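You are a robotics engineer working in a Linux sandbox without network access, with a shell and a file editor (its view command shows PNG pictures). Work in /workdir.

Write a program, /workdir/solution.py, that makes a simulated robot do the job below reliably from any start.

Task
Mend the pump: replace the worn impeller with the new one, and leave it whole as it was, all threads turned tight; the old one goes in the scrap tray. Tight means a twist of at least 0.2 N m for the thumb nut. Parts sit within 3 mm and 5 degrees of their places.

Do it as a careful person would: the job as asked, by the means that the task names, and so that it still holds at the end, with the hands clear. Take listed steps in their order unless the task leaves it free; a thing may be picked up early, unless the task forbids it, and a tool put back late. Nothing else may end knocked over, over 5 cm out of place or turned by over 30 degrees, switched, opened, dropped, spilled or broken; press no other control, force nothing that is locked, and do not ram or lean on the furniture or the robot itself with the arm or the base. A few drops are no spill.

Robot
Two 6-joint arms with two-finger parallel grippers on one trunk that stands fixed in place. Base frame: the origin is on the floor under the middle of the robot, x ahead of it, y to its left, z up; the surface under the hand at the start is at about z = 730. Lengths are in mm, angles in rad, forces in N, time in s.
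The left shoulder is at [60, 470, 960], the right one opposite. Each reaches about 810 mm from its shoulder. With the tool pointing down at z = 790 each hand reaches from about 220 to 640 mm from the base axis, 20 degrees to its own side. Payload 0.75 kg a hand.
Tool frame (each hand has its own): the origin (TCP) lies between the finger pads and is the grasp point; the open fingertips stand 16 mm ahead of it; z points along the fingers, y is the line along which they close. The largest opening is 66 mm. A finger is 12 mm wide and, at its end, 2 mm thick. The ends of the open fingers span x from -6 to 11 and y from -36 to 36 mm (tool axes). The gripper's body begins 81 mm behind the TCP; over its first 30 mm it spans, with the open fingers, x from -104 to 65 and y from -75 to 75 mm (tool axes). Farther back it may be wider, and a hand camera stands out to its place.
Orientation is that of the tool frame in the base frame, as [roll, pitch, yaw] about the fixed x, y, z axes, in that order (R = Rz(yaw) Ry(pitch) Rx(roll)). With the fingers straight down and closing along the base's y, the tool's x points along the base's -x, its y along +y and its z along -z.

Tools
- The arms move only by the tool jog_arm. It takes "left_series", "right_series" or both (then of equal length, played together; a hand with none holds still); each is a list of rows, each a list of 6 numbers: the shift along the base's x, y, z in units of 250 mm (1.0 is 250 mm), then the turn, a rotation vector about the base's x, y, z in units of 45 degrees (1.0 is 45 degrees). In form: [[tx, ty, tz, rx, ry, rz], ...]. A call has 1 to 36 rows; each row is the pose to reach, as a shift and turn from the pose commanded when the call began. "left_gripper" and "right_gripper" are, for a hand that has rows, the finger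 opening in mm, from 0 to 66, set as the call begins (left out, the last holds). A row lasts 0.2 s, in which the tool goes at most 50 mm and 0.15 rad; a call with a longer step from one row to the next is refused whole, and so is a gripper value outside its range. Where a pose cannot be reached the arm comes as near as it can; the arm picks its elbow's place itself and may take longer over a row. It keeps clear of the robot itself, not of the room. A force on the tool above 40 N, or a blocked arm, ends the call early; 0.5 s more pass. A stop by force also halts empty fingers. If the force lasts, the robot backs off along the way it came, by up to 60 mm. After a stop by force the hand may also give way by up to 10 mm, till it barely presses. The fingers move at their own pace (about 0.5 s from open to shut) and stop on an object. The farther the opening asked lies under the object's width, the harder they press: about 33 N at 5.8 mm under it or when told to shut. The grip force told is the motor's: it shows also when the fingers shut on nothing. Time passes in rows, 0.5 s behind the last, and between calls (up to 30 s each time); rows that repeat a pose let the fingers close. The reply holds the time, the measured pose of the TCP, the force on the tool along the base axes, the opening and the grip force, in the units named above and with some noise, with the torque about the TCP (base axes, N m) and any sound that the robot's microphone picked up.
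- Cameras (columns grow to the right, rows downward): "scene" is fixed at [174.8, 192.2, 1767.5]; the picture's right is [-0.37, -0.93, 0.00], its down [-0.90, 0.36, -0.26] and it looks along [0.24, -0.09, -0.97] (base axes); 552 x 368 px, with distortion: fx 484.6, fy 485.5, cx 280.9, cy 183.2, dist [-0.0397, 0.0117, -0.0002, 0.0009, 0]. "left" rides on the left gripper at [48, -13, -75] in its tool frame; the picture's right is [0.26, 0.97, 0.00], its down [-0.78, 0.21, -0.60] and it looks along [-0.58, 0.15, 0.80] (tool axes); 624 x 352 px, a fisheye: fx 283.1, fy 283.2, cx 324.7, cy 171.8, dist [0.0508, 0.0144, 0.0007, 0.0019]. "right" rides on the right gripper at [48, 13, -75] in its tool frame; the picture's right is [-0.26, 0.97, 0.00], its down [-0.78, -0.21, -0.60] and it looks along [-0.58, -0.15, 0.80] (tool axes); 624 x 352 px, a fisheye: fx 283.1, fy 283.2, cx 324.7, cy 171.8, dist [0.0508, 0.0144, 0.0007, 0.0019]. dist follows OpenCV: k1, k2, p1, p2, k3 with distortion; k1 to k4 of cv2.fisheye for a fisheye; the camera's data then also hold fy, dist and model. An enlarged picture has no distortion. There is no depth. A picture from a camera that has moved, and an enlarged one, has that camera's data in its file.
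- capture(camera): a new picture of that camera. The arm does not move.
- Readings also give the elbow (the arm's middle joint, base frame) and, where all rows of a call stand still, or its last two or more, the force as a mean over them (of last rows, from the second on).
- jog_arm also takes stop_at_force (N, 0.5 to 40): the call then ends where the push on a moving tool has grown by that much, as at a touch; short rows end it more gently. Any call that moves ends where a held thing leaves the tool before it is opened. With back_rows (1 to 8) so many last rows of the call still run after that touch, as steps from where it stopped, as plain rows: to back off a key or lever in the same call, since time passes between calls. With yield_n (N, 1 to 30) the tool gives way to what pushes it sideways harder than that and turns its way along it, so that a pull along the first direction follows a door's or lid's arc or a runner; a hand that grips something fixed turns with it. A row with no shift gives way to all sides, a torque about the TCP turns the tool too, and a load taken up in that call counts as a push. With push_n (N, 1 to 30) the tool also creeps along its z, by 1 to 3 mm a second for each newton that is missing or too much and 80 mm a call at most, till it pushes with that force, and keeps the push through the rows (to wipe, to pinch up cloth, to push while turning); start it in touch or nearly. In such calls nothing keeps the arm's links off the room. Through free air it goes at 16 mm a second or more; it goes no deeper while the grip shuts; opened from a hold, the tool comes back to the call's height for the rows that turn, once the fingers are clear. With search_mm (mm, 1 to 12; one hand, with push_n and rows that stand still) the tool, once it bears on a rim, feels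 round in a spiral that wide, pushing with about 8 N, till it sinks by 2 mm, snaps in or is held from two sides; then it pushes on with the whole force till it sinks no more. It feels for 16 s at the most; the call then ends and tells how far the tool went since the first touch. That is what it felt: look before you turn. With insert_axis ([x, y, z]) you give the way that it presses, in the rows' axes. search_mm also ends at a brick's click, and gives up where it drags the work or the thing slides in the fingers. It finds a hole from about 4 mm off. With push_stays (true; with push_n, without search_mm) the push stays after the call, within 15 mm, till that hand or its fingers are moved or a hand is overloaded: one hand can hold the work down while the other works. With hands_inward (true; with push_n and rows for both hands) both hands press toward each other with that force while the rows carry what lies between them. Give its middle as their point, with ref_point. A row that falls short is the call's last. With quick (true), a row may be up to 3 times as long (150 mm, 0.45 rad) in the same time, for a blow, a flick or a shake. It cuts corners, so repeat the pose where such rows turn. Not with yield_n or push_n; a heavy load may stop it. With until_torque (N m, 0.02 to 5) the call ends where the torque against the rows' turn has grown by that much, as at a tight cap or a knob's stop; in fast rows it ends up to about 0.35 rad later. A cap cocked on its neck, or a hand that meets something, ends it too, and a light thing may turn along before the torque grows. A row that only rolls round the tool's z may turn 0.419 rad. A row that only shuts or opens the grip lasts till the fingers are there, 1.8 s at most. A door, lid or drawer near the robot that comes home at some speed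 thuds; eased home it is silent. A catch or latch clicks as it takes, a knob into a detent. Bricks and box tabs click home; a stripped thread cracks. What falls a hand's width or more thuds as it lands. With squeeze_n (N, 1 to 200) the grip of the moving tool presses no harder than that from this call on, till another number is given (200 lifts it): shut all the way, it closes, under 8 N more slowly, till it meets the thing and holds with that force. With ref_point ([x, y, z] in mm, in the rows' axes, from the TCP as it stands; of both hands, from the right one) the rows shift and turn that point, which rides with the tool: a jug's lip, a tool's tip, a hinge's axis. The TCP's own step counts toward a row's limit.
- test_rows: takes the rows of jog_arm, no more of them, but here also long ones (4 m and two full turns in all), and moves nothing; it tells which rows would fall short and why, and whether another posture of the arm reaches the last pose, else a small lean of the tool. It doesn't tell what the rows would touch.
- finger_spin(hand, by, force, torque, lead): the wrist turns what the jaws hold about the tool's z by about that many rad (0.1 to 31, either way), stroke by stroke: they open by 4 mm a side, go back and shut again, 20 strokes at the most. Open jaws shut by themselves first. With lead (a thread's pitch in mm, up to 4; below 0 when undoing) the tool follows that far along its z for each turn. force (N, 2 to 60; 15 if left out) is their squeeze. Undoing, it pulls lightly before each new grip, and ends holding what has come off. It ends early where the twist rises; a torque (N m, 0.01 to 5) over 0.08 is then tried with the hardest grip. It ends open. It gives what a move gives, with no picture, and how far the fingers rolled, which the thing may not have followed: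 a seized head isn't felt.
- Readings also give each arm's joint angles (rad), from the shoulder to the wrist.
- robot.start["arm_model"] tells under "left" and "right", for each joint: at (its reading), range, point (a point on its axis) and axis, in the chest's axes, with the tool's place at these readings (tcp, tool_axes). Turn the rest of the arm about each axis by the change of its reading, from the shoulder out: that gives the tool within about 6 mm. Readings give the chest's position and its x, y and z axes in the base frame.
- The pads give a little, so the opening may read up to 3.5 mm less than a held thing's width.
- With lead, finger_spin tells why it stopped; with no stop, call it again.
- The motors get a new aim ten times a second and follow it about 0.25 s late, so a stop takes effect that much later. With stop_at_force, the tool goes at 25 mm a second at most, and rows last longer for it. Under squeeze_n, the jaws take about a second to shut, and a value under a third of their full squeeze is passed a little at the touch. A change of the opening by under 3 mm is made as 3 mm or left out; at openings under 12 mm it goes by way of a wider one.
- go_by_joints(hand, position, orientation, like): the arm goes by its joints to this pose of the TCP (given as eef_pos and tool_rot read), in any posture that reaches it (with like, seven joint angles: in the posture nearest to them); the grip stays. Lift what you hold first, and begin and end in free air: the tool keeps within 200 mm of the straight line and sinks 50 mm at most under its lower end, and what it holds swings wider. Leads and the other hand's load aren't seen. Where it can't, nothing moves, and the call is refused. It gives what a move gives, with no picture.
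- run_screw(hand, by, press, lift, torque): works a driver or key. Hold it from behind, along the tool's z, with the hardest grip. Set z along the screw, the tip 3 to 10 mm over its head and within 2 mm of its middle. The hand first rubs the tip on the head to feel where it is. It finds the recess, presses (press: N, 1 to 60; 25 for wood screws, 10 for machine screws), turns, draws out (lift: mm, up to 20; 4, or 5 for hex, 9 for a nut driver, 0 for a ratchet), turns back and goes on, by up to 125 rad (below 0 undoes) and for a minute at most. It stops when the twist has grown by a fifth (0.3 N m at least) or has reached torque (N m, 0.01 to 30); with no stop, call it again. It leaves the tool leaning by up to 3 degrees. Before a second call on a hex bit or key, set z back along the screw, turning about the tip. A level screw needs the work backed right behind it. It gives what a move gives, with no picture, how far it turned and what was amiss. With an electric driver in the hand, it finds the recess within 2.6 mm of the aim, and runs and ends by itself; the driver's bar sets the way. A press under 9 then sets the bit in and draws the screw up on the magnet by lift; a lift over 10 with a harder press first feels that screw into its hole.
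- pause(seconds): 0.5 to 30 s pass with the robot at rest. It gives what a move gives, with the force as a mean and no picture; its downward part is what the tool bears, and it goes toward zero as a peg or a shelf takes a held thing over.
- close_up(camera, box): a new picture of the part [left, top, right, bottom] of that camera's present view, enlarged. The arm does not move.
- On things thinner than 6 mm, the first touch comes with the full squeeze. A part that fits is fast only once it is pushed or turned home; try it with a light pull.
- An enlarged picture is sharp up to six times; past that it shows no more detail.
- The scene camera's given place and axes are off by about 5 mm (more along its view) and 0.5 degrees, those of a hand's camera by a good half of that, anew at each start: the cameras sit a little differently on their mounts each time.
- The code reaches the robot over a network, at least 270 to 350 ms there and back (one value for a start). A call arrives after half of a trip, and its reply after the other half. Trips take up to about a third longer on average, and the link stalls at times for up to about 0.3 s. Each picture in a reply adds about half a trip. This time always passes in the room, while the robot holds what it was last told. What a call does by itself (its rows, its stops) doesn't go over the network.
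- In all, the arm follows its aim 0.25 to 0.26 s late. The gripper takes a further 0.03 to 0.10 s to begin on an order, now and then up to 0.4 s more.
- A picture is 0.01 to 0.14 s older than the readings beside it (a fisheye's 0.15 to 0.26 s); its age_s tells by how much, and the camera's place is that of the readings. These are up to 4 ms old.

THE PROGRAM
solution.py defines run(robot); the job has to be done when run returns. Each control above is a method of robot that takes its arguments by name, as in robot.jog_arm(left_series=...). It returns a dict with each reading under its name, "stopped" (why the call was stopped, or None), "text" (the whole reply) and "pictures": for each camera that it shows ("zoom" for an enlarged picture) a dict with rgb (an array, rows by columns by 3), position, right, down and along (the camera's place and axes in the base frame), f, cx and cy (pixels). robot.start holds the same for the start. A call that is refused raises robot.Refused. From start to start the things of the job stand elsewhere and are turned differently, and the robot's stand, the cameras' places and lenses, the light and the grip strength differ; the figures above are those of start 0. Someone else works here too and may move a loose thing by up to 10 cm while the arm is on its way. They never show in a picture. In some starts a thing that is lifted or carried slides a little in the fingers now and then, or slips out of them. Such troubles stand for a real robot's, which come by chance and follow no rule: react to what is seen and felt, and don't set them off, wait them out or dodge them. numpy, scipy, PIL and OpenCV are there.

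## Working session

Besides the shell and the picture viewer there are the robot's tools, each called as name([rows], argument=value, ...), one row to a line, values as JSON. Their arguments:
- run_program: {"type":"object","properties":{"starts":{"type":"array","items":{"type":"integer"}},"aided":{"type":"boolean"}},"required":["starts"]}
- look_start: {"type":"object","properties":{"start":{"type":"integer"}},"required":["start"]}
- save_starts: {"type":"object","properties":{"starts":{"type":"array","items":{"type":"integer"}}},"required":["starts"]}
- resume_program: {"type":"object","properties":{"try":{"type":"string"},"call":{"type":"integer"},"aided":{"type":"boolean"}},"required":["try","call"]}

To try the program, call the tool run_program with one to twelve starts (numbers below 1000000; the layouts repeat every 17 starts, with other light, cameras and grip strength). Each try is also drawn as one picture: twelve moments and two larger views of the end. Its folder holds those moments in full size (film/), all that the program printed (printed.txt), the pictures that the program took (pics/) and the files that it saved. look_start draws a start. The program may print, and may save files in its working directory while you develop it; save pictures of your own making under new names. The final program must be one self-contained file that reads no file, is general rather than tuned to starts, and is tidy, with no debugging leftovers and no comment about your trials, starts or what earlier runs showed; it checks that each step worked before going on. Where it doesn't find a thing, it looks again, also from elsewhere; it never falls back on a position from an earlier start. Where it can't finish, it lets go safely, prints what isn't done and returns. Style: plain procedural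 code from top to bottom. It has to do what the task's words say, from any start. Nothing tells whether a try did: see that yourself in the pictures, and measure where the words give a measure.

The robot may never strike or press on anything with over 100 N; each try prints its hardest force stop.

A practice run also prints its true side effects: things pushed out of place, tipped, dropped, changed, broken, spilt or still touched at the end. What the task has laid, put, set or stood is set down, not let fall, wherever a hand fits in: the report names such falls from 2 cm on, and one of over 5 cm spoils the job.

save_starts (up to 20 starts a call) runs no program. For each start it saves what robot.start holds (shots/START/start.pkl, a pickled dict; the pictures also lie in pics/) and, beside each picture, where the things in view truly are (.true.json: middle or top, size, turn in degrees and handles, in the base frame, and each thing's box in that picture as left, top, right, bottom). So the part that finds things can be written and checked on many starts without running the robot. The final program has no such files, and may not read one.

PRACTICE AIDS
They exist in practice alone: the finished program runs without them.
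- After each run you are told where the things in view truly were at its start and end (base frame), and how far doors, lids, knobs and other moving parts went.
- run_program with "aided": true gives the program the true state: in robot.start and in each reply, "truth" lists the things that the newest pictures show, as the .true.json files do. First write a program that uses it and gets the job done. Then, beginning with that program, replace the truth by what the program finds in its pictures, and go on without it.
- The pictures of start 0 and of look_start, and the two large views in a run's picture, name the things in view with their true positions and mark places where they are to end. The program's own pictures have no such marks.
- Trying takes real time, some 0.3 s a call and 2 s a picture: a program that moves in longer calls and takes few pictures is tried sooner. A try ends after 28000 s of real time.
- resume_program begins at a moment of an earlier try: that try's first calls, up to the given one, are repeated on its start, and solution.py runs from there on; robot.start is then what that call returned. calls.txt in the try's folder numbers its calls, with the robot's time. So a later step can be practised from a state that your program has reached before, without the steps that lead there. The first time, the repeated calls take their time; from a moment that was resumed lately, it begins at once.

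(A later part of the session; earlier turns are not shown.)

```bash
cd /workdir; cat src/p5*.py src/p6*.py
```

```text
# ---------------------------------------------------------------- arms

JOINTS = [0, 1, 3, 4, 5, 6]
WRIST_TO_TCP = 200.0
EASY_REACH, EASY_LADEN_REACH = 590.0, 566.0
FULL_REACH, FULL_LADEN_REACH = 598.0, 580.0


def read_pose(reply, side):
    roll, pitch, yaw = reply[side + "_tool_rot"]
    return make_pose(reply[side + "_eef_pos"], rotation([0, 0, yaw]) @ rotation([0, pitch, 0]) @ rotation([roll, 0, 0]))


def make_arm(robot, side):
    """An arm's model and state. offsets, shift and mount are what calibration finds."""
    model, sign = robot.start["arm_model"][side], 1 if side == "left" else -1
    chest = np.array(robot.start["chest position"])
    left, _, right = np.linalg.svd(np.array(model["tool_axes"]).T)
    tool, camera = read_pose(robot.start, side), given_pose(robot.start["pictures"][side])
    mount = make_pose([48.2, -12.7 * sign, -74.6], tool[:3, :3].T @ camera[:3, :3])
    arm = Record(robot=robot, side=side, sign=sign, zero=np.array(model["at"])[JOINTS],
                 points=np.array(model["point"])[JOINTS] + chest, axes=unit(np.array(model["axis"])[JOINTS]),
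                 home=make_pose(model["tcp"] + chest, left @ right), given_mount=mount, mount=mount,
                 camera_shift=camera[:3, 3] - (tool @ mount)[:3, 3], offsets=np.zeros(6), shift=np.zeros(3),
                 trim=np.zeros(6), lens=robot.start["pictures"][side], calibrated=False, held=None, grasp=None,
                 heard="")
    take_readings(arm, robot.start)
    arm.aim = arm.joints
    return arm


def forward(arm, joints):
    """The tool's pose at these joint angles, and its change with each of them."""
    pose, axes, points = np.eye(4), [], []
    for axis, point, angle in zip(arm.axes, arm.points, joints - arm.zero):
        axes.append(pose[:3, :3] @ axis)
        points.append(carried(pose, point))
        turn = rotation(axis * angle)
        pose = pose @ make_pose(point - turn @ point, turn)
    pose = pose @ arm.home
    return pose, np.c_[np.cross(axes, pose[:3, 3] - points), axes].T


def backward(arm, pose, joints):
    """The joint angles near the given ones that bring the tool nearest to the pose."""
    weights = np.array([1, 1, 1, 200, 200, 200])
    for _ in range(40):
        reached, slopes = forward(arm, joints)
        slopes = slopes * weights[:, None]
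        step = np.linalg.solve(slopes.T @ slopes + np.eye(6), slopes.T @ (difference(pose, reached) * weights))
        joints = joints + step * min(1.0, 0.3 / (np.abs(step).max() + 1e-12))
        if np.abs(step).max() < 1e-5:
            break
    return joints


def tool_pose(arm, joints=None):
    """Where the tool truly is at these joint readings, or at the present ones."""
    return make_pose(arm.shift) @ forward(arm, (arm.joints if joints is None else joints) + arm.offsets)[0]


def bearing(arm, position):
    away = position - arm.points[1] - arm.shift
    return np.arctan2(away[1], away[0])


def joints_for(arm, pose, near=None):
    """The joint readings at which the tool truly has the pose."""
    if near is None:
        outward = bearing(arm, pose[:3, 3])
        roll = wrapped(np.arctan2(-pose[1, 0], -pose[0, 0]) - outward)
        near = np.array([-arm.sign * outward, 0.4, 1.2, 0, 1.5, arm.sign * roll])
    return backward(arm, make_pose(-arm.shift) @ pose, near + arm.offsets) - arm.offsets


def hand_pose(position, heading, lean=0.0):
    """The tool pointing down, with the camera looking along heading and the fingers leant that way."""
    return make_pose(position, rotation(heading * UP) @ rotation([0, -lean, 0]) @ np.diag([-1.0, 1, -1]))


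def needed_lean(arm, pose, reach):
    """How far the tool has to lean outward about its TCP for the wrist to be within reach."""
    for lean in np.arange(0, 0.7, 0.005):
        if length(carried(leant(arm, pose, lean), -WRIST_TO_TCP * UP) - arm.shift - arm.points[1]) <= reach:
            break
    return lean


def leant(arm, pose, lean):
    outward = bearing(arm, pose[:3, 3])
    return nudged(pose, lean * np.array([0, 0, 0, np.sin(outward), -np.cos(outward), 0]))


def take_readings(arm, reply):
    side = arm.side
    arm.joints = backward(arm, read_pose(reply, side), np.array(reply[side + "_joint angles"])[JOINTS])
    arm.force, arm.torque = np.array(reply[side + "_ft_force"]), np.array(reply[side + "_torque"])
    arm.width, arm.squeeze = reply[side + "_grip_width"], reply[side + "_grip_force"]
    arm.heard += reply.get("heard") or ""
    if arm.held:
        arm.held.pose = tool_pose(arm) @ arm.grasp


def holds(arm, part):
    return abs(arm.width + 1.0 - part.width) < 3 and arm.squeeze > 10


def is_laden(arm):
    return arm.held is not None and arm.held.heavy


def lead(arm, joints, way=0.0):
    """How far the aim has to lie from the joints to bear their sag and to move them the given way."""
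    reach = length((forward(arm, joints)[0][:3, 3] - arm.points[1])[:2])
    sag = np.array([0, -0.051 * reach, -6.5, 0, 0, 0]) + is_laden(arm) * np.array([0, -0.009 * reach, -2, 0, 0, 0])
    friction = np.array([2.3, 8 + 0.027 * reach, 5.5, 2.3, 4.5, 2.5])
    return arm.trim + (sag + way * friction) / 1000


def anchor(arm):
    """Sets the robot's aim to a known pose, at which the arm stays where it is."""
    arm.aim = arm.joints + lead(arm, arm.joints)
    pose = forward(arm, arm.aim)[0]
    angles = [np.arctan2(pose[2, 1], pose[2, 2]), -np.arcsin(pose[2, 0]), np.arctan2(pose[1, 0], pose[0, 0])]
    try:
        take_readings(arm, arm.robot.go_by_joints(hand=arm.side, position=pose[:3, 3].tolist(),
                                                  orientation=[float(angle) for angle in angles]))
    except arm.robot.Refused:
        arm.aim = arm.joints


def send(arm, changes, aim, opening=None, **options):
    """One call whose rows are these changes of pose, and which ends at the aim. Tells if a torque stopped it."""
    options[arm.side + "_series"] = (np.array(changes) / ([250] * 3 + [np.pi / 4] * 3)).tolist()
    if opening is not None:
        options[arm.side + "_gripper"] = float(np.clip(opening, 0, 66))
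    reply = arm.robot.jog_arm(**options)
    take_readings(arm, reply)
    arm.aim = aim
    stop = reply["stopped"] or ("out of reach" if "out of reach" in reply["text"] else "")
    if stop:
        anchor(arm)
    if arm.held and not holds(arm, arm.held):
        raise RuntimeError("the %s slipped out of the fingers" % arm.held.name)
    if stop and "torque grew" not in stop:
        raise RuntimeError("the %s arm fell short: %s" % (arm.side, stop))
    return bool(stop)


def play(arm, aims, opening=None):
    start, changes, turn = forward(arm, arm.aim)[0], [], np.zeros(3)
    for aim in aims:
        change = difference(forward(arm, aim)[0], start)
        turn = min((change[3:], change[3:] - 2 * np.pi * unit(change[3:])), key=lambda way: length(way - turn))
        changes.append(np.r_[change[:3], turn])
    send(arm, changes, aims[-1], opening)


def follow(arm, path, opening=None):
    """Moves through joint readings, leading each joint by its sag and friction. Tells which way each last went.

    The shoulder of an outstretched arm has little strength to spare, so it is raised only slowly.
    """
    aims, passed, way = [], arm.joints, np.zeros(6)
    for joints in path:
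        moving = np.abs(joints - passed) > 0.0004
        way, passed = np.where(moving, np.sign(joints - passed), way), np.where(moving, joints, passed)
        aims.append(joints + lead(arm, joints, way))
    aims += [aims[-1], passed + lead(arm, passed)]
    rows = [arm.aim]
    for aim in aims:
        step = difference(forward(arm, aim)[0], forward(arm, rows[-1])[0])
        strain = (rows[-1][1] - aim[1]) / 0.02 if aim[2] < 1.0 else 0
        count = int(max(length(step[:3]) / 48, length(step[3:]) / 0.145, strain))
        rows += list(np.linspace(rows[-1], aim, count + 2)[1:])
    for first in range(1, len(rows), 30):
        play(arm, rows[first:first + 30], opening)
    return way


def straight_path(arm, goal, step):
    """Joint readings that take the tool along a straight line to the goal, easing off at the end."""
    start, end = tool_pose(arm)[:3, 3], joints_for(arm, goal)
    turned = np.abs(end - arm.joints)
    rows = max(length(goal[:3, 3] - start) / step, (turned[0] + turned[3] + turned[5]) / 0.13, turned.max() / 0.1)
    rows = int(np.ceil(rows + 1e-6))
    shares = np.arange(1, rows + 1) / rows
    if rows > 1 and step > 10:
        shares = np.r_[0.4 / rows, shares[:-1], 1 - 0.3 / rows, 1]
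    path = []
    for share in shares:
        joints = arm.joints + share * (end - arm.joints)
        pose = make_pose(start + share * (goal[:3, 3] - start), tool_pose(arm, joints)[:3, :3])
        path.append(joints_for(arm, pose, joints))
    return path


def move(arm, goal, step=35.0, opening=None, free=True):
    """Moves the tool straight to the goal by step mm a row. In free air what it misses by trims the aim."""
    lean = needed_lean(arm, goal, FULL_LADEN_REACH if is_laden(arm) else FULL_REACH)
    path = straight_path(arm, leant(arm, goal, lean), step)
    way = follow(arm, path, opening)
    if free:
        arm.trim += 0.2 * np.abs(way) * np.clip(path[-1] - arm.joints, -0.01, 0.01)


def settle(arm, goal, tolerance=0.6):
    """Brings the tool exactly to a goal close by, sparing the shoulder, whose friction is the largest."""
    weights, costs = np.array([1, 1, 0.6, 60, 60, 60]), np.diag([5.0, 200, 20, 5, 5, 5])
    for _ in range(4):
        miss = difference(goal, tool_pose(arm))
        if length(miss[:2]) < tolerance and abs(miss[2]) < 2 * tolerance and length(miss[3:]) < 0.012:
            return
        slopes = forward(arm, arm.joints + arm.offsets)[1] * weights[:, None]
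        step = np.linalg.solve(slopes.T @ slopes + costs ** 2, slopes.T @ (miss * weights))
        if abs(step[1]) < 0.0015:
            slopes[:, 1] = 0
            step = np.linalg.solve(slopes.T @ slopes + costs ** 2, slopes.T @ (miss * weights))
        target = arm.joints + step
        way = follow(arm, [target])
        arm.trim += 0.2 * np.abs(way) * np.clip(target - arm.joints, -0.004, 0.004)


def set_fingers(arm, opening, rows=3):
    send(arm, np.zeros((rows, 6)), arm.aim, opening)


def roll(arm, end, opening=None, step=0.41, **options):
    """Sets the fingers, waits for them, and turns the last joint alone to the angle end, by step a row."""
    angle = end - arm.aim[5]
    axis = forward(arm, arm.aim)[1][3:, 5]
    shares = np.r_[np.zeros(0 if opening is None else 3), np.linspace(0, 1, int(abs(angle) / step) + 2)[1:]]
    return send(arm, np.outer(shares, np.r_[0, 0, 0, angle * axis]), np.r_[arm.aim[:5], end], opening, **options)


# ---------------------------------------------------------------- looking and calibrating

FREE = (40, 40, 40, 0.2, 0.2, 0.2)
STANDING = (20, 20, 0.7, 0.002, 0.002, 0.1)
HALF_HIDDEN = (2, 2, 0.7, 0.002, 0.002, 0.02)
FROM_AFAR = (20, 20, 5, 0.005, 0.005, 0.2)
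TIPPED = (20, 20, 8, 0.3, 0.3, 0.2)
IN_HAND = (1.5, 1.5, 1.5, 0.01, 0.01, 0.03)
SLID = (5, 5, 5, 0.12, 0.12, 0.1)
TRAVEL_HEIGHT = BOARD_TOP + 182


def hand_view(arm, picture):
    """The view of a picture of the arm's camera; its given place also tells the joints' newest readings."""
    tool = make_pose(-arm.camera_shift) @ given_pose(picture) @ inverse(arm.given_mount)
    arm.joints = backward(arm, tool, arm.joints)
    fingers = make_fingers(arm.width)
    fingers.pose = tool_pose(arm)
    if arm.held:
        arm.held.pose = fingers.pose @ arm.grasp
    return make_view(picture, fingers.pose @ arm.mount, [fingers])


def look(arm):
    return hand_view(arm, arm.robot.capture(camera=arm.side)["pictures"][arm.side])


def enlarge(robot, camera, view, thing):
    """An enlarged picture of the thing and of what is round it."""
    middle = carried(thing.pose, thing.face * UP)
    limits = np.array(view.image.shape[1::-1])
    half = view.focal[0] * (1.3 * thing.radius + 28) / length(middle - view.pose[:3, 3])
    size = int(np.clip(2 * half, 70, limits.min()))
    corner = np.clip(project(view, middle) - size / 2, 0, limits - size).astype(int).tolist()
    return robot.close_up(camera=camera, box=corner + [edge + size for edge in corner])["pictures"]["zoom"]


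def look_closely(arm, thing):
    if not is_small(thing):
        return look(arm)
    lens = make_view(arm.lens, tool_pose(arm) @ arm.mount)
    return hand_view(arm, enlarge(arm.robot, arm.side, lens, thing))


def scene_view(picture):
    return make_view(picture, given_pose(picture))


def best_fit(view, bench, thing, poses, spread, enough=0.7):
    """The best of the fits that begin at these poses. The round body of a part with ears fits at any heading."""
    best, known = Record(pose=thing.pose, share=0.0, count=0, expected=0), [bench.ground, *others(bench, thing)]
    for pose in poses:
        result = fit(view, altered(thing, pose=pose), known, spread)
        if result.share > best.share:
            best = result
        if best.share > enough:
            break
    if has_ears(thing) and spread[5] >= 0.1 and best.share > 0.3:
        turned = altered(thing, pose=best_heading(view, altered(thing, pose=best.pose), known))
        best = max(best, fit(view, turned, known, spread), key=lambda result: 3 * result.count - result.expected)
    return best


def is_found(thing, result):
    enough = 0.75 if thing.shiny else 0.4 if thing.name == "pump" else 0.5
    return result.share > enough and result.count > 25


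def fallen_poses(part):
    """How a part may lie at its place: tipped any way or, if it is small, on its head or side."""
    tilts = [(0, 0), *circle(0.25, 4), *circle(0.6, 6)]
    if is_small(part):
        tilts = [(np.pi, 0), *tilts, *circle(np.pi / 2, 10), *circle(2.7, 5)]
    standing = upright(middle_of(part), heading_of(part.pose))
    return [nudged(standing, [0, 0, 0, *tilt, 0]) @ make_pose(-part.face / 2 * UP) for tilt in tilts]


def identify(view, bench, thing, spread):
    """Fits a thing that stands about at its pose or, if it is a part, one that has fallen there."""
    turns = (0, 0.13, -0.13, np.pi / 2) if thing.headings > 1 and spread is FROM_AFAR else (0,)
    poses = [thing.pose @ upright([0, 0, 0], turn) for turn in turns]
    result = best_fit(view, bench, thing, poses, TIPPED if tilt_of(thing.pose) > 0.01 else spread)
    enough, gain = (0.88, 0.06) if is_small(thing) else (0.66, 0.12)
    if thing.seat is not None and result.share < enough:
        fallen = best_fit(view, bench, thing, fallen_poses(thing), TIPPED, enough + 0.04)
        if fallen.share > result.share + gain:
            return fallen
    return result


def note_pose(bench, thing, pose):
    """Notes where the thing is. If it is nearly upright it stands, at the nearer of its two like headings."""
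    if tilt_of(pose) < 0.06:
        last = 0.0 if thing.pose is None else heading_of(thing.pose)
        pose = upright(pose[:3, 3], last + wrapped(2 * (heading_of(pose) - last)) / 2)
    if thing.name == "pump":
        put_pump(bench, pose)
    else:
        thing.pose = pose


def sight(arm, bench, thing):
    """Fits the thing, or the pump if it sits on that, where it is thought to be. Tells whether it is there."""
    thing = assembly(bench) if thing.seated or thing is bench.pump else thing
    result = identify(look_closely(arm, thing), bench, thing, HALF_HIDDEN if arm.held else STANDING)
    if arm.held and result.count < 70:
        return result.expected < 40 or result.share > 0.3
    if is_found(thing, result):
        note_pose(bench, thing, result.pose)
    return is_found(thing, result)


def guesses(bench, thing, view, centre, radius):
    """Poses within radius of centre at which the view shows the thing's like.

    On the ground, what is known to stand there is left out; higher up, the thing is seen against the dark pump.
    """
    on_ground = centre[2] == BOARD_TOP
    if on_ground:
        known, ground = [other for other in others(bench, thing) if other is not bench.tray], bench.ground
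    else:
        known, ground = [nut for nut in bench.nuts if nut is not thing], make_plane(centre[2], GREEN)
    headings = np.arange(thing.headings) * np.pi / thing.headings
    trial = altered(thing, pose=upright(centre))
    for pose in look_alikes(altered(view, hiding=view.hiding + known), trial, ground, radius, headings)[:3]:
        level = ground_level(bench, thing, pose[:3, 3]) if on_ground else centre[2]
        ray = pose[:3, 3] - view.pose[:3, 3]
        yield nudged(pose, [*ray * (level - centre[2]) / ray[2], 0, 0, 0])


def spot(bench, thing, poses, closer_view):
    """Makes sure in a closer view of each pose whether the thing is there. Gives its pose, or None."""
    for pose in poses:
        trial = altered(thing, pose=pose)
        result = identify(closer_view(trial), bench, trial, FROM_AFAR)
        if is_found(thing, result) and result.count > min(1.25 * thing.radius, 70):
            return result.pose


def spot_from_afar(bench, thing):
    view = scene_view(bench.robot.capture(camera="scene")["pictures"]["scene"])
    pose = spot(bench, thing, guesses(bench, thing, view, np.array([430, 50, BOARD_TOP]), 420),
                lambda trial: scene_view(enlarge(bench.robot, "scene", view, trial)))
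    if pose is not None:
        note_pose(bench, thing, upright([*pose[:2, 3], ground_level(bench, thing, pose[:3, 3])], heading_of(pose)))
    return pose is not None


def spot_from_hand(arm, bench, thing, place, turn):
    """Looks for the thing round the place, from above and from the side given by turn. A part may lie on the pump."""
    def poses():
        near_pump = thing.seat is not None and length(place - bench.pump.pose[:2, 3]) < 200
        if near_pump:
            yield bench.pump.pose @ thing.seat
        yield from guesses(bench, thing, view, np.r_[place, BOARD_TOP], 150)
        if near_pump:
            for height in (thing.entry, thing.entry - 11, thing.seat[2, 3], 8, 85, 135):
                yield from guesses(bench, thing, view, carried(bench.pump.pose, height * UP), 90)

    heading = bearing(arm, np.r_[place, 0]) + turn
    lift(arm)
    move(arm, hand_pose([*(place - circle(60, 1, heading)[0]), TRAVEL_HEIGHT + 40], heading),
         opening=None if arm.held else 66)
    view = look(arm)
    pose = spot(bench, thing, poses(), lambda trial: look_closely(arm, trial) if is_small(thing) else view)
    if pose is not None:
        note_pose(bench, thing, pose)
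    return pose is not None


def search(bench, thing):
    """Looks for a thing round its last place, then with the scene camera, then with each hand all over the table."""
    thing = assembly(bench) if thing.seated or thing is bench.pump else thing
    if thing.pose is not None:
        if any(spot_from_hand(bench.arm, bench, thing, thing.pose[:2, 3], turn) for turn in (0, 1.0, -1.0)):
            return
    rest(bench.arm)
    if spot_from_afar(bench, thing):
        return
    swing_arms(bench, 1.0)
    found = spot_from_afar(bench, thing)
    swing_arms(bench, -1.0)
    if found:
        return
    for arm in (bench.left, bench.right):
        found = any(spot_from_hand(arm, bench, thing, np.array([x, arm.sign * y]), 0)
                    for x, y in [(380, 470), (520, 420), (520, 230), (360, 230), (380, 60)])
        rest(arm)
        if found:
            return
    raise RuntimeError("the %s is not to be found" % thing.name)


def lift(arm):
    """Takes the hand straight up to where it clears everything."""
    here = tool_pose(arm)
    if here[2, 3] < TRAVEL_HEIGHT - 8:
        move(arm, raised(here, TRAVEL_HEIGHT - here[2, 3]), 25)


def rest(arm):
    """Takes the hand up and aside, out of the way of the other arm and of the scene camera."""
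    pose = hand_pose(arm.points[1] + [270, arm.sign * 130, 50], arm.sign * 0.45)
    if length(difference(pose, tool_pose(arm))) > 30:
        lift(arm)
        move(arm, pose, 45)


def swing_arms(bench, angle):
    """Turns both resting arms outward about their first joints."""
    for arm in (bench.left, bench.right):
        follow(arm, np.linspace(arm.joints, arm.joints - [angle, 0, 0, 0, 0, 0], 12)[1:])


def solve_calibration(arm, bench, sightings, mount, mount_spread):
    """Finds the joints' offsets, the arm's shift and the camera's mount that explain the sightings of the pump."""
    spread = np.r_[np.full(6, 0.05), np.full(3, 15.0), mount_spread]

    def misses(guess):
        arm.offsets, arm.shift, arm.mount = guess[:6], guess[6:9], nudged(mount, guess[9:])
        rows = [guess / spread]
        for joints, seen, covariance in sightings:
            noise = np.linalg.cholesky(covariance + np.diag([0.2] * 3 + [0.0015] * 3) ** 2)
            miss = difference(tool_pose(arm, joints) @ arm.mount @ seen, bench.pump.pose)
            rows.append(np.linalg.solve(noise, miss))
        return np.concatenate(rows)

    misses(least_squares(misses, np.zeros(15), x_scale=spread, loss="soft_l1", f_scale=2.0).x)


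def sight_pump(view, bench):
    """Fits the pump to a view whose direction may still be off by several degrees."""
    whole, eye = assembly(bench), view.pose[:3, 3]
    result = best_fit(view, bench, whole, [whole.pose], FREE)
    if result.share > 0.7:
        return result
    poses = [whole.pose]
    for pose in look_alikes(view, whole, bench.ground, 60, heading_of(whole.pose) + np.array([0, 0.08, -0.08]))[:4]:
        expected, seen = (unit(place[:3, 3] + whole.face * UP - eye) for place in (whole.pose, pose))
        swing = make_pose(eye, rotation(np.cross(expected, seen))) @ make_pose(-eye)
        poses += [swing @ make_pose(whole.pose[:3, 3], pose[:3, :3]), pose]
    return best_fit(view, bench, whole, poses, FREE)


def stations(arm, bench):
    """Hand poses from which the camera sees the pump in several different ways."""
    centre = bench.pump.pose[:3, 3]
    outward = bearing(arm, centre)
    beyond = length((centre - arm.points[1])[:2]) - 600
    poses = []
    for back, height, turn, lean in [(90, 250, 0, 0.1), (40, 200, 1.3, 0), (40, 200, -1.3, 0), (140, 190, 0, 0.4),
                                     (50, 190, 0.5, 0), (60, 220, -0.5, 0), (100, 230, 0.8, 0.2)]:
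        if beyond > 0:
            back, turn, lean = back + beyond, 0.4 * turn, lean + 0.1 + beyond / 500
        pose = hand_pose(centre + [*circle(-back, 1, outward)[0], height], outward + turn)
        poses.append(leant(arm, pose, lean))
    return poses


def calibrate(arm, bench):
    """Looks at the pump from several poses, and at the fingers, to learn where the hand truly is."""
    sightings, brightest = [], 0
    for pose in stations(arm, bench):
        move(arm, pose, opening=66)
        view = look(arm)
        brightest = np.maximum(brightest, view.image)
        result = sight_pump(view, bench)
        if result.share > 0.55 and result.count > 100:
            sightings.append((arm.joints, inverse(view.pose) @ result.pose, result.covariance))
            solve_calibration(arm, bench, sightings, arm.given_mount, [2.5] * 3 + [0.005] * 3)
        if len(sightings) == 4:
            break
    view.image, view.pose = brightest, arm.given_mount
    fingers = max((fit(view, Record(pose=make_pose(depth * UP)), [], [4] * 3 + [0.005] * 3, 20, finger_edges)
                   for depth in (0, -3, 3, -6, 6)), key=lambda result: result.share)
    if len(sightings) < 2 or fingers.share < 0.75:
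        bench.missing = bench.pump
        raise RuntimeError("the %s hand's camera could not be calibrated" % arm.side)
    solve_calibration(arm, bench, sightings, inverse(fingers.pose) @ arm.given_mount, [0.25] * 3 + [0.003] * 3)
    arm.calibrated = True


def take_over(bench, arm):
    """Gets the other arm out of the way, and this one ready."""
    rest(bench.right if arm is bench.left else bench.left)
    bench.arm = arm
    if not arm.calibrated:
        calibrate(arm, bench)
```

```bash
cd /workdir; cat src/p7*.py
```

```text
# ---------------------------------------------------------------- taking and putting

PINCH_AHEAD = 11.0
HOVER = 42.0
HAND_BODY = [box((-104, 65), (-75, 75), (-300, -81)), box((25, 78), (-38, 38), (-300, -62))]
HANDOVER = (-130, -100)
ENOUGH_ROOM = 5.0
MOST_LEAN = 0.66


def pinch_pose(point, heading, lean):
    """The tool's pose at which the ends of the fingers are on either side of the point."""
    return hand_pose(point, heading, lean) @ make_pose(-PINCH_AHEAD * UP)


def lean_for(arm, pose, heavy=False):
    """The lean with which the hand works easily on a part at the pose."""
    hand = hand_pose(pose[:3, 3] + 38 * UP, 0)
    return max(needed_lean(arm, hand, EASY_REACH), heavy * min(needed_lean(arm, hand, EASY_LADEN_REACH), 0.45))


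def better_arm(bench, thing):
    return min((bench.left, bench.right), key=lambda arm: lean_for(arm, thing.pose))


def obstacles(bench, part):
    """Points on all the other things, on the leaflet that leans behind the board, and over the robot's stand."""
    leaflet = [(165 + 0.35 * z, y, z) for y in range(-260, 261, 40) for z in range(0, 261, 20)]
    stand = [(x, y, TABLE_TOP + 40) for y in range(-480, 481, 30) for x in range(90, 211, 30)]
    return np.vstack([carried(bench.pump.pose, leaflet), stand, *map(top_points, others(bench, part))])


def clearance(pose, part, points):
    """How far the hand at this pose, opened for the part, stays from the points."""
    local = carried(inverse(pose), points)
    return min((local @ solid.planes[:, :3].T + solid.planes[:, 3]).max(1).min()
               for solid in HAND_BODY + make_fingers(part.width + 14).solids)


def worth_of_room(room, enough):
    """Room counts only up to enough, and a lack of it counts tenfold."""
    return min(room, 10 * room, enough)


def best_turn(arm, part, pose):
    """The hand's best heading, counted from outward. Gripped in line with its ears, a part cannot swing on them."""
    return has_ears(part) * wrapped(2 * (heading_of(pose) - bearing(arm, pose[:3, 3]))) / 2


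def grip_pose(arm, bench, part, pose, lean):
    """How to hold the part when it has this pose: square to it, within reach and with room for the hand."""
    point = carried(pose, (part.pinch + 6 * abs(lean)) * UP)
    outward, wish = bearing(arm, point), best_turn(arm, part, pose)
    if part.seated:
        return pinch_pose(point, outward + wish, lean)
    points, reach = obstacles(bench, part), EASY_LADEN_REACH if part.heavy else EASY_REACH

    def merit(turn):
        grip = pinch_pose(point, outward + turn, lean)
        return (worth_of_room(clearance(grip, part, points), 15) - 3 * abs(turn - wish)
                - 200 * needed_lean(arm, grip, reach + 3) - 100 * abs(grip[:3, 1] @ pose[:3, 2]))

    return pinch_pose(point, outward + max([wish, *np.arange(-2.2, 2.21, 0.2)], key=merit), lean)


def room_to_grip(arm, bench, part, lean):
    """The room that the hand has when it grips the part with this lean, as far as it matters."""
    if part.seated:
        return ENOUGH_ROOM
    return min(clearance(grip_pose(arm, bench, part, part.pose, lean), part, obstacles(bench, part)), ENOUGH_ROOM)


def turning_pose(arm, point, lean):
    """A pose of the hand that leans sideways, as the wrist swings most easily."""
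    return pinch_pose(point, bearing(arm, point) + np.pi / 2, lean)


def turning_grip(arm, bench, part):
    """A grip of an overturned part from which the hand can swing it up as far as room and reach allow."""
    point, points = middle_of(part) + 2 * UP, obstacles(bench, part)

    def merit(choice):
        grip = pinch_pose(point, bearing(arm, point) + choice[0], choice[1])
        axis = part.pose[:3, 2] @ grip[:3, :3]
        return (worth_of_room(clearance(grip, part, points), 10) - 200 * needed_lean(arm, grip, EASY_REACH)
                - 100 * max(abs(axis[1]), 0.1) - 6 * max(np.arccos(-axis[2]), MOST_LEAN) - abs(choice[0] - np.pi / 2))

    turn, lean = max(((turn, lean) for turn in np.arange(-1.5, 2.11, 0.1) for lean in (0, MOST_LEAN, -MOST_LEAN)
                      if turn > 1 or not lean), key=merit)
    return pinch_pose(point, bearing(arm, point) + turn, lean)


def is_apart(pose, other, distance):
    """Whether two poses differ by more than the distance, with a turn counted as the way of a fingertip."""
    return length(difference(pose, other) * [1, 1, 1, 20, 20, 20]) > distance


def travel(arm, bench, goal, opening=None):
    """Moves up, over and down to the goal, high enough to clear the pump where the way leads near it."""
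    here = tool_pose(arm)
    line = np.linspace(here[:2, 3], goal[:2, 3], 20)
    if is_apart(raised(here, goal[2, 3] - here[2, 3]), goal, 12):
        height = max(here[2, 3], goal[2, 3], BOARD_TOP + 72)
        if length(line - bench.pump.pose[:2, 3]).min() < 215:
            height = max(height, TRAVEL_HEIGHT)
        if height > here[2, 3] + 8:
            move(arm, raised(here, height - here[2, 3]), 25)
        if height > goal[2, 3] + 8:
            move(arm, raised(goal, height - goal[2, 3]), opening=opening)
    move(arm, goal, opening=opening)


def confirm(arm, bench, thing):
    if not sight(arm, bench, thing):
        bench.missing = thing
        raise RuntimeError("the %s is not where it was" % thing.name)


def approach(arm, bench, thing, goal_of, height):
    """Brings the hand to height over a goal that goes with the thing, and gives that goal as seen from there."""
    for _ in range(4):
        goal, before = goal_of(), altered(thing)
        travel(arm, bench, raised(goal, height), None if arm.held else 66)
        confirm(arm, bench, thing)
        if not is_apart(goal_of(), goal, 8):
            return goal_of()
        if not is_apart(thing.pose, before.pose, 4):
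            return make_pose(middle_of(thing) - middle_of(before)) @ goal
    raise RuntimeError("the %s could not be approached" % thing.name)


def check_grasp(arm, bench):
    """Measures how the held part lies between the fingers, where it may have slid."""
    part = arm.held
    view = look_closely(arm, part)
    result = best_fit(view, bench, part, [part.pose], IN_HAND)
    pinch = tool_pose(arm) @ make_pose(PINCH_AHEAD * UP)
    poses = [raised(part.pose, -drop) for drop in (0, 4, 8)]
    poses += [nudged(pinch, np.r_[0, 0, 0, swing * pinch[:3, 1]]) @ inverse(pinch) @ part.pose
              for swing in (0.13, -0.13, 0.26, -0.26)]
    slid = best_fit(view, bench, part, poses, SLID, max(result.share - 0.03, 0.6))
    turned = tilt_of(inverse(result.pose) @ slid.pose) > 0.04
    if slid.share > result.share + (-0.03 if turned else 0.1):
        result = slid
    if is_found(part, result):
        arm.grasp, part.pose = inverse(tool_pose(arm)) @ result.pose, result.pose


def release(arm, opening):
    """Opens the fingers and draws them up clear of the part."""
    arm.held = None
    set_fingers(arm, opening)
    here = tool_pose(arm)
    move(arm, raised(here, 12), 6, free=False)
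    move(arm, raised(here, HOVER), 20, 66)


def is_near_seat(bench, part):
    return length((part.pose - bench.pump.pose @ part.seat)[:3, 3]) < 8 and tilt_of(part.pose) < 0.06


def pick(arm, bench, part, destination):
    """Grips the part in a way that suits its destination too, and lifts it clear of what it is on."""
    def grip():
        if is_overturned(part):
            return turning_grip(arm, bench, part)
        lean = max(lean_for(arm, pose, part.heavy) for pose in (part.pose, destination))
        if room_to_grip(arm, bench, part, lean) < ENOUGH_ROOM:
            lean = max((lean, 0.2, -0.2, 0.4, -0.4), key=lambda lean: room_to_grip(arm, bench, part, lean))
        return grip_pose(arm, bench, part, part.pose, lean)

    goal = approach(arm, bench, part, grip, HOVER)
    opening = min(part.width + 13, 66)
    move(arm, raised(goal, 16), 20, opening)
    move(arm, goal, 6)
    if tool_pose(arm)[2, 3] > goal[2, 3] + 7:
        raise RuntimeError("something is in the way of the hand")
    settle(arm, goal)
    set_fingers(arm, 0)
    if not holds(arm, part):
        release(arm, opening)
        raise RuntimeError("the fingers missed the %s" % part.name)
    here, on_seat, on_pump = tool_pose(arm), is_near_seat(bench, part), part.pose[2, 3] > BOARD_TOP + 50
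    rise = 15 + on_pump * max(BOARD_TOP + part.entry - part.pose[2, 3], 0)
    arm.held, arm.grasp, part.seated = part, inverse(here) @ part.pose, False
    arm.grasp[1, 3] = 0
    move(arm, raised(here, rise), 5, free=False)
    if on_pump and (tool_pose(arm)[2, 3] < here[2, 3] + 4 or arm.force[2] < -10):
        move(arm, here, 5, free=False)
        part.seated = on_seat
        release(arm, opening)
        raise RuntimeError("the %s did not come off" % part.name)


def set_down(arm, bench, position):
    """Lowers the held part till it rests at the position, lets it go and sees that it is there."""
    part = arm.held
    check_grasp(arm, bench)
    goal = putting_pose(arm, bench, position)
    move(arm, raised(goal, 27), 20)
    for height in (16, 7):
        move(arm, raised(goal, height), 4, free=False)
        if tool_pose(arm)[2, 3] > goal[2, 3] + height + 6.5:
            raise RuntimeError("something is in the way of the %s" % part.name)
    for depth in (2, 4, 6, 9, 12):
        move(arm, raised(goal, -depth), 4, free=False)
        if tool_pose(arm)[2, 3] > goal[2, 3] - depth + 1.5:
            break
    if not is_overturned(part):
        part.pose = upright([*part.pose[:2, 3], position[2]], heading_of(part.pose))
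    release(arm, min(part.width + 13, 66))
    confirm(arm, bench, part)


def putting_pose(arm, bench, position):
    """The tool's pose at which the held part stands at the position, or comes as near to upright as it can."""
    part, lean = arm.held, np.arctan2(-arm.grasp[0, 2], -arm.grasp[2, 2])
    if has_ears(part):
        return squared_pose(arm, upright(position, heading_of(bench.pump.pose)))
    if is_small(part) and abs(lean) > 0.5:
        return turning_pose(arm, position + part.width / 2 * UP, np.clip(lean, -MOST_LEAN, MOST_LEAN))
    hand = grip_pose(arm, bench, part, upright(position), lean)
    return upright(position, heading_of(hand @ arm.grasp)) @ inverse(arm.grasp)


def squared_pose(arm, pose):
    """The tool's pose at which the held part has this pose or its like, half a turn round, if that suits the wrist."""
    outward = circle(1, 1, bearing(arm, pose[:3, 3]))[0]
    return min((pose @ upright([0, 0, 0], turn) @ inverse(arm.grasp) for turn in (0, np.pi)),
               key=lambda tool: tool[:2, 0] @ outward)


def free_spot(bench, part, wish, arms):
    """A place on the board, near the wished one in the pump's frame, that is clear and in reach of the arms."""
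    def room_to_turn(spot):
        poses = [turning_pose(arms[0], spot + 10 * UP, lean) for lean in (-MOST_LEAN, MOST_LEAN)]
        return min(10, *(clearance(pose, part, points) for pose in poses))

    points = obstacles(bench, part)
    grid = np.mgrid[-175 + part.radius:min(136 - part.radius, 76):5, -310:311:5].reshape(2, -1).T
    spots = np.c_[carried(bench.pump.pose, grid @ np.eye(2, 3))[:, :2], np.full(len(grid), BOARD_TOP)]
    foot = top_points(altered(part, pose=upright([0, 0, 0], heading_of(bench.pump.pose))))
    foot = foot[ConvexHull(foot[:, :2]).vertices, :2]
    room = cKDTree(points[:, :2]).query(spots[:, None, :2] + foot)[0].min(1)
    cost = length(grid - wish) + 20 * (np.maximum(30 - room, 0) + np.maximum(145 - length(grid * [1, 0.81]), 0))
    for other in others(bench, part):
        cost += 1000 * (length(spots - other.pose[:3, 3]) < other.radius)
    for arm in arms:
        cost += 10 * np.maximum(length((spots - arm.points[1] - arm.shift)[:, :2]) - EASY_REACH + 15, 0)
    return max(spots[cost.argsort()[:1500]], key=room_to_turn) if is_overturned(part) else spots[cost.argmin()]


def park(arm, bench, part, wish, arms):
    """Takes the part and stands it on a free place of the board that these arms reach."""
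    take_over(bench, arm)
    position = free_spot(bench, part, wish, arms)
    if not arm.held:
        pick(arm, bench, part, upright(position))
    travel(arm, bench, raised(putting_pose(arm, bench, position), 30))
    set_down(arm, bench, position)


def make_handy(arm, bench, part):
    """Sees that the part stands upright where this arm, with an empty hand, takes it easily."""
    def move_it(helper):
        wish = HANDOVER if helper is not arm else carried(inverse(bench.pump.pose), part.pose[:3, 3])[:2]
        park(helper, bench, part, wish, [helper, arm])

    if bench.arm.held:
        move_it(bench.arm)
    elif (lean_for(arm, part.pose) > 0.05 or tilt_of(part.pose) > 0.06
          or room_to_grip(arm, bench, part, 0) < ENOUGH_ROOM):
        move_it(bench.left if part.seated else better_arm(bench, part))
    for _ in range(4):
        if is_overturned(part):
            move_it(arm)
    if is_overturned(part):
        raise RuntimeError("the %s does not stand up" % part.name)
    take_over(bench, arm)


# ---------------------------------------------------------------- fitting parts

def seating_pose(arm, bench):
    """The tool's pose at which the held part is on its seat."""
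    part = arm.held
    seat = bench.pump.pose @ part.seat
    if has_ears(part):
        return squared_pose(arm, seat)
    hand = hand_pose(seat[:3, 3], bearing(arm, seat[:3, 3]), np.arcsin(-arm.grasp[0, 2]))
    return upright(seat[:3, 3], heading_of(hand @ arm.grasp)) @ inverse(arm.grasp)


def feel_for_hole(arm, goal, radius):
    """Slides the held part, which bears on a rim, once round the goal and back to it, twisting it to and fro."""
    twists = 0.005 * radius * has_ears(arm.held) * np.sin(1.1 * np.arange(12))
    changes = np.c_[circle(radius, 12, 4 * radius), np.zeros((12, 3)), twists]
    follow(arm, [joints_for(arm, nudged(goal, change), arm.joints) for change in [*changes, changes[0], np.zeros(6)]])


def work_down(arm, goal, slack, widest):
    """Lowers the held part to the goal; while it stays more than slack above that, feels round ever wider."""
    move(arm, goal, 2, free=False)
    radius = 1.0
    while tool_pose(arm)[2, 3] > goal[2, 3] + slack:
        if radius > widest:
            raise RuntimeError("the %s did not go on" % arm.held.name)
        feel_for_hole(arm, goal, radius)
        radius += 0.5


def insert(arm, bench):
    """Lowers the held part over its shaft or studs down to its seat."""
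    part = arm.held
    depth = part.entry - part.seat[2, 3]
    approach(arm, bench, bench.pump, lambda: seating_pose(arm, bench), depth + 14)
    check_grasp(arm, bench)
    goal = seating_pose(arm, bench)
    move(arm, raised(goal, depth + 3), 3)
    settle(arm, raised(goal, depth + 3), 0.35)
    work_down(arm, raised(goal, depth - 5), 2.5, 4)
    goal = nudged(goal, difference(tool_pose(arm), goal) * [1, 1, 0, 0, 0, 1])
    for height in (*np.arange(depth - 14, 2, -10), -2.5):
        work_down(arm, raised(goal, height), 5.3, 1)
    return goal


def press_home(arm, goal):
    """Pushes the held part harder and harder till it is heard to snap in."""
    for depth in range(4, 19, 2):
        if "snap" not in arm.heard:
            move(arm, raised(goal, -depth), 2, free=False)
    move(arm, goal, 3, free=False)
    if "snap" not in arm.heard:
        raise RuntimeError("the %s did not snap in" % arm.held.name)


def is_on_seat(arm, bench, part):
    """Looks whether the part is where it belongs on the pump."""
    confirm(arm, bench, part)
    result = best_fit(look_closely(arm, part), bench, part, [part.pose], (0.7, 0.7, 4, 0.02, 0.02, 0.02))
    return is_found(part, result) and length((result.pose - part.pose)[:3, 3]) < 2.5


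# ---------------------------------------------------------------- thumb nuts

NUT_OPEN, NUT_LIGHT = 32, 22
SNUG_TWIST, TIGHT_TWIST = 0.08, 0.31
LONG_STROKE, SHORT_STROKE = 2.85, 0.8


def reach_nut(arm, bench, nut):
    """Puts the open fingers round the nut. Gives the pose at which they cover its rim when it is down."""
    def grip():
        point = carried(bench.pump.pose, [*nut.seat[:2, 3], NUT_TIGHT + 11.5])
        return pinch_pose(point, bearing(arm, point), lean_for(arm, make_pose(point - 16 * UP)))

    goal = approach(arm, bench, nut, grip, HOVER)
    move(arm, raised(goal, 22), 20, NUT_OPEN)
    centre(arm, raised(goal, 0.6 * (nut.seat[2, 3] - NUT_TIGHT)))
    return goal


def centre(arm, goal):
    """Brings the hand exactly to the goal, and leaves it with an aim at which it stays while the wrist rolls."""
    move(arm, goal, 6)
    settle(arm, goal)
    arm.trim[2:] = 0
    anchor(arm)


def strokes_for(goal, turns):
    """Strokes that make so many turns. A leant hand makes short ones, or its lower finger would catch on the bar."""
    stroke = LONG_STROKE if goal[2, 2] < -np.cos(0.09) else SHORT_STROKE
    return [stroke] * int(np.ceil(turns * np.pi / stroke))


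def wind_up(arm, goal, start, turns):
    """Rolls the open fingers to a stroke's start, and keeps them at the rim of a nut that is so many turns up."""
    roll(arm, start, NUT_OPEN)
    here, wanted = tool_pose(arm), goal[:3, 3] + 0.6 * np.clip(turns, 0, NUT_FREE - NUT_TIGHT) * UP
    if length(here[:3, 3] - wanted) > 3.5:
        centre(arm, make_pose(wanted, here[:3, :3]))


def leave_nut(arm, bench, nut, goal, height):
    """Takes the fingers off the nut, whose foot is now at this height."""
    nut.seat[2, 3] = height
    put_pump(bench, bench.pump.pose)
    roll(arm, joints_for(arm, goal)[5], NUT_OPEN)
    move(arm, raised(goal, 22), 8, free=False)
    move(arm, raised(goal, HOVER), 20, 66)


def undo(arm, bench, nut):
    """Turns the nut back to the end of its thread, or two turns more. Short last strokes do not lever it off."""
    goal, turns = reach_nut(arm, bench, nut), nut.seat[2, 3] - NUT_TIGHT
    for stroke in ([SHORT_STROKE] * 3 if turns else strokes_for(goal, 5.4)) + [SHORT_STROKE] * 5:
        wind_up(arm, goal, -stroke, turns)
        roll(arm, stroke, NUT_LIGHT if turns else 0)
        turns += stroke / np.pi
    leave_nut(arm, bench, nut, goal, NUT_FREE)


def pull_tight(arm, goal):
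    """Turns the snug nut on in small steps with the hardest grip. Tells whether the twist was reached."""
    wind_up(arm, goal, 0.5, 0)
    set_fingers(arm, 0)
    twists = [0.0]
    for _ in range(16):
        roll(arm, arm.aim[5] - (0.06 if twists[-1] < TIGHT_TWIST else 0.01))
        twists.append(arm.torque[2])
        if min(twists[-2:]) > TIGHT_TWIST or len(twists) > 4 and max(twists) < SNUG_TWIST:
            break
    return min(twists[-2:]) > TIGHT_TWIST


def tighten(arm, bench, nut):
    """Starts the nut on its thread with short strokes, runs it down with long ones, and pulls it tight."""
    goal, turns = reach_nut(arm, bench, nut), NUT_FREE - NUT_TIGHT
    for _ in range(4):
        wind_up(arm, goal, SHORT_STROKE, turns)
        roll(arm, -SHORT_STROKE, NUT_LIGHT, 0.18)
    for stroke in strokes_for(goal, 10):
        wind_up(arm, goal, stroke, turns - 1)
        set_fingers(arm, NUT_LIGHT)
        if arm.squeeze < 2.5:
            break
        snug = roll(arm, -stroke, step=0.18, until_torque=SNUG_TWIST if turns < 2.5 else TIGHT_TWIST)
        if snug and pull_tight(arm, goal):
            leave_nut(arm, bench, nut, goal, NUT_TIGHT)
            return
        turns -= stroke / np.pi
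    leave_nut(arm, bench, nut, goal, NUT_FREE)
    nut.seated = False
    raise RuntimeError("the %s did not take its thread" % nut.name)
```

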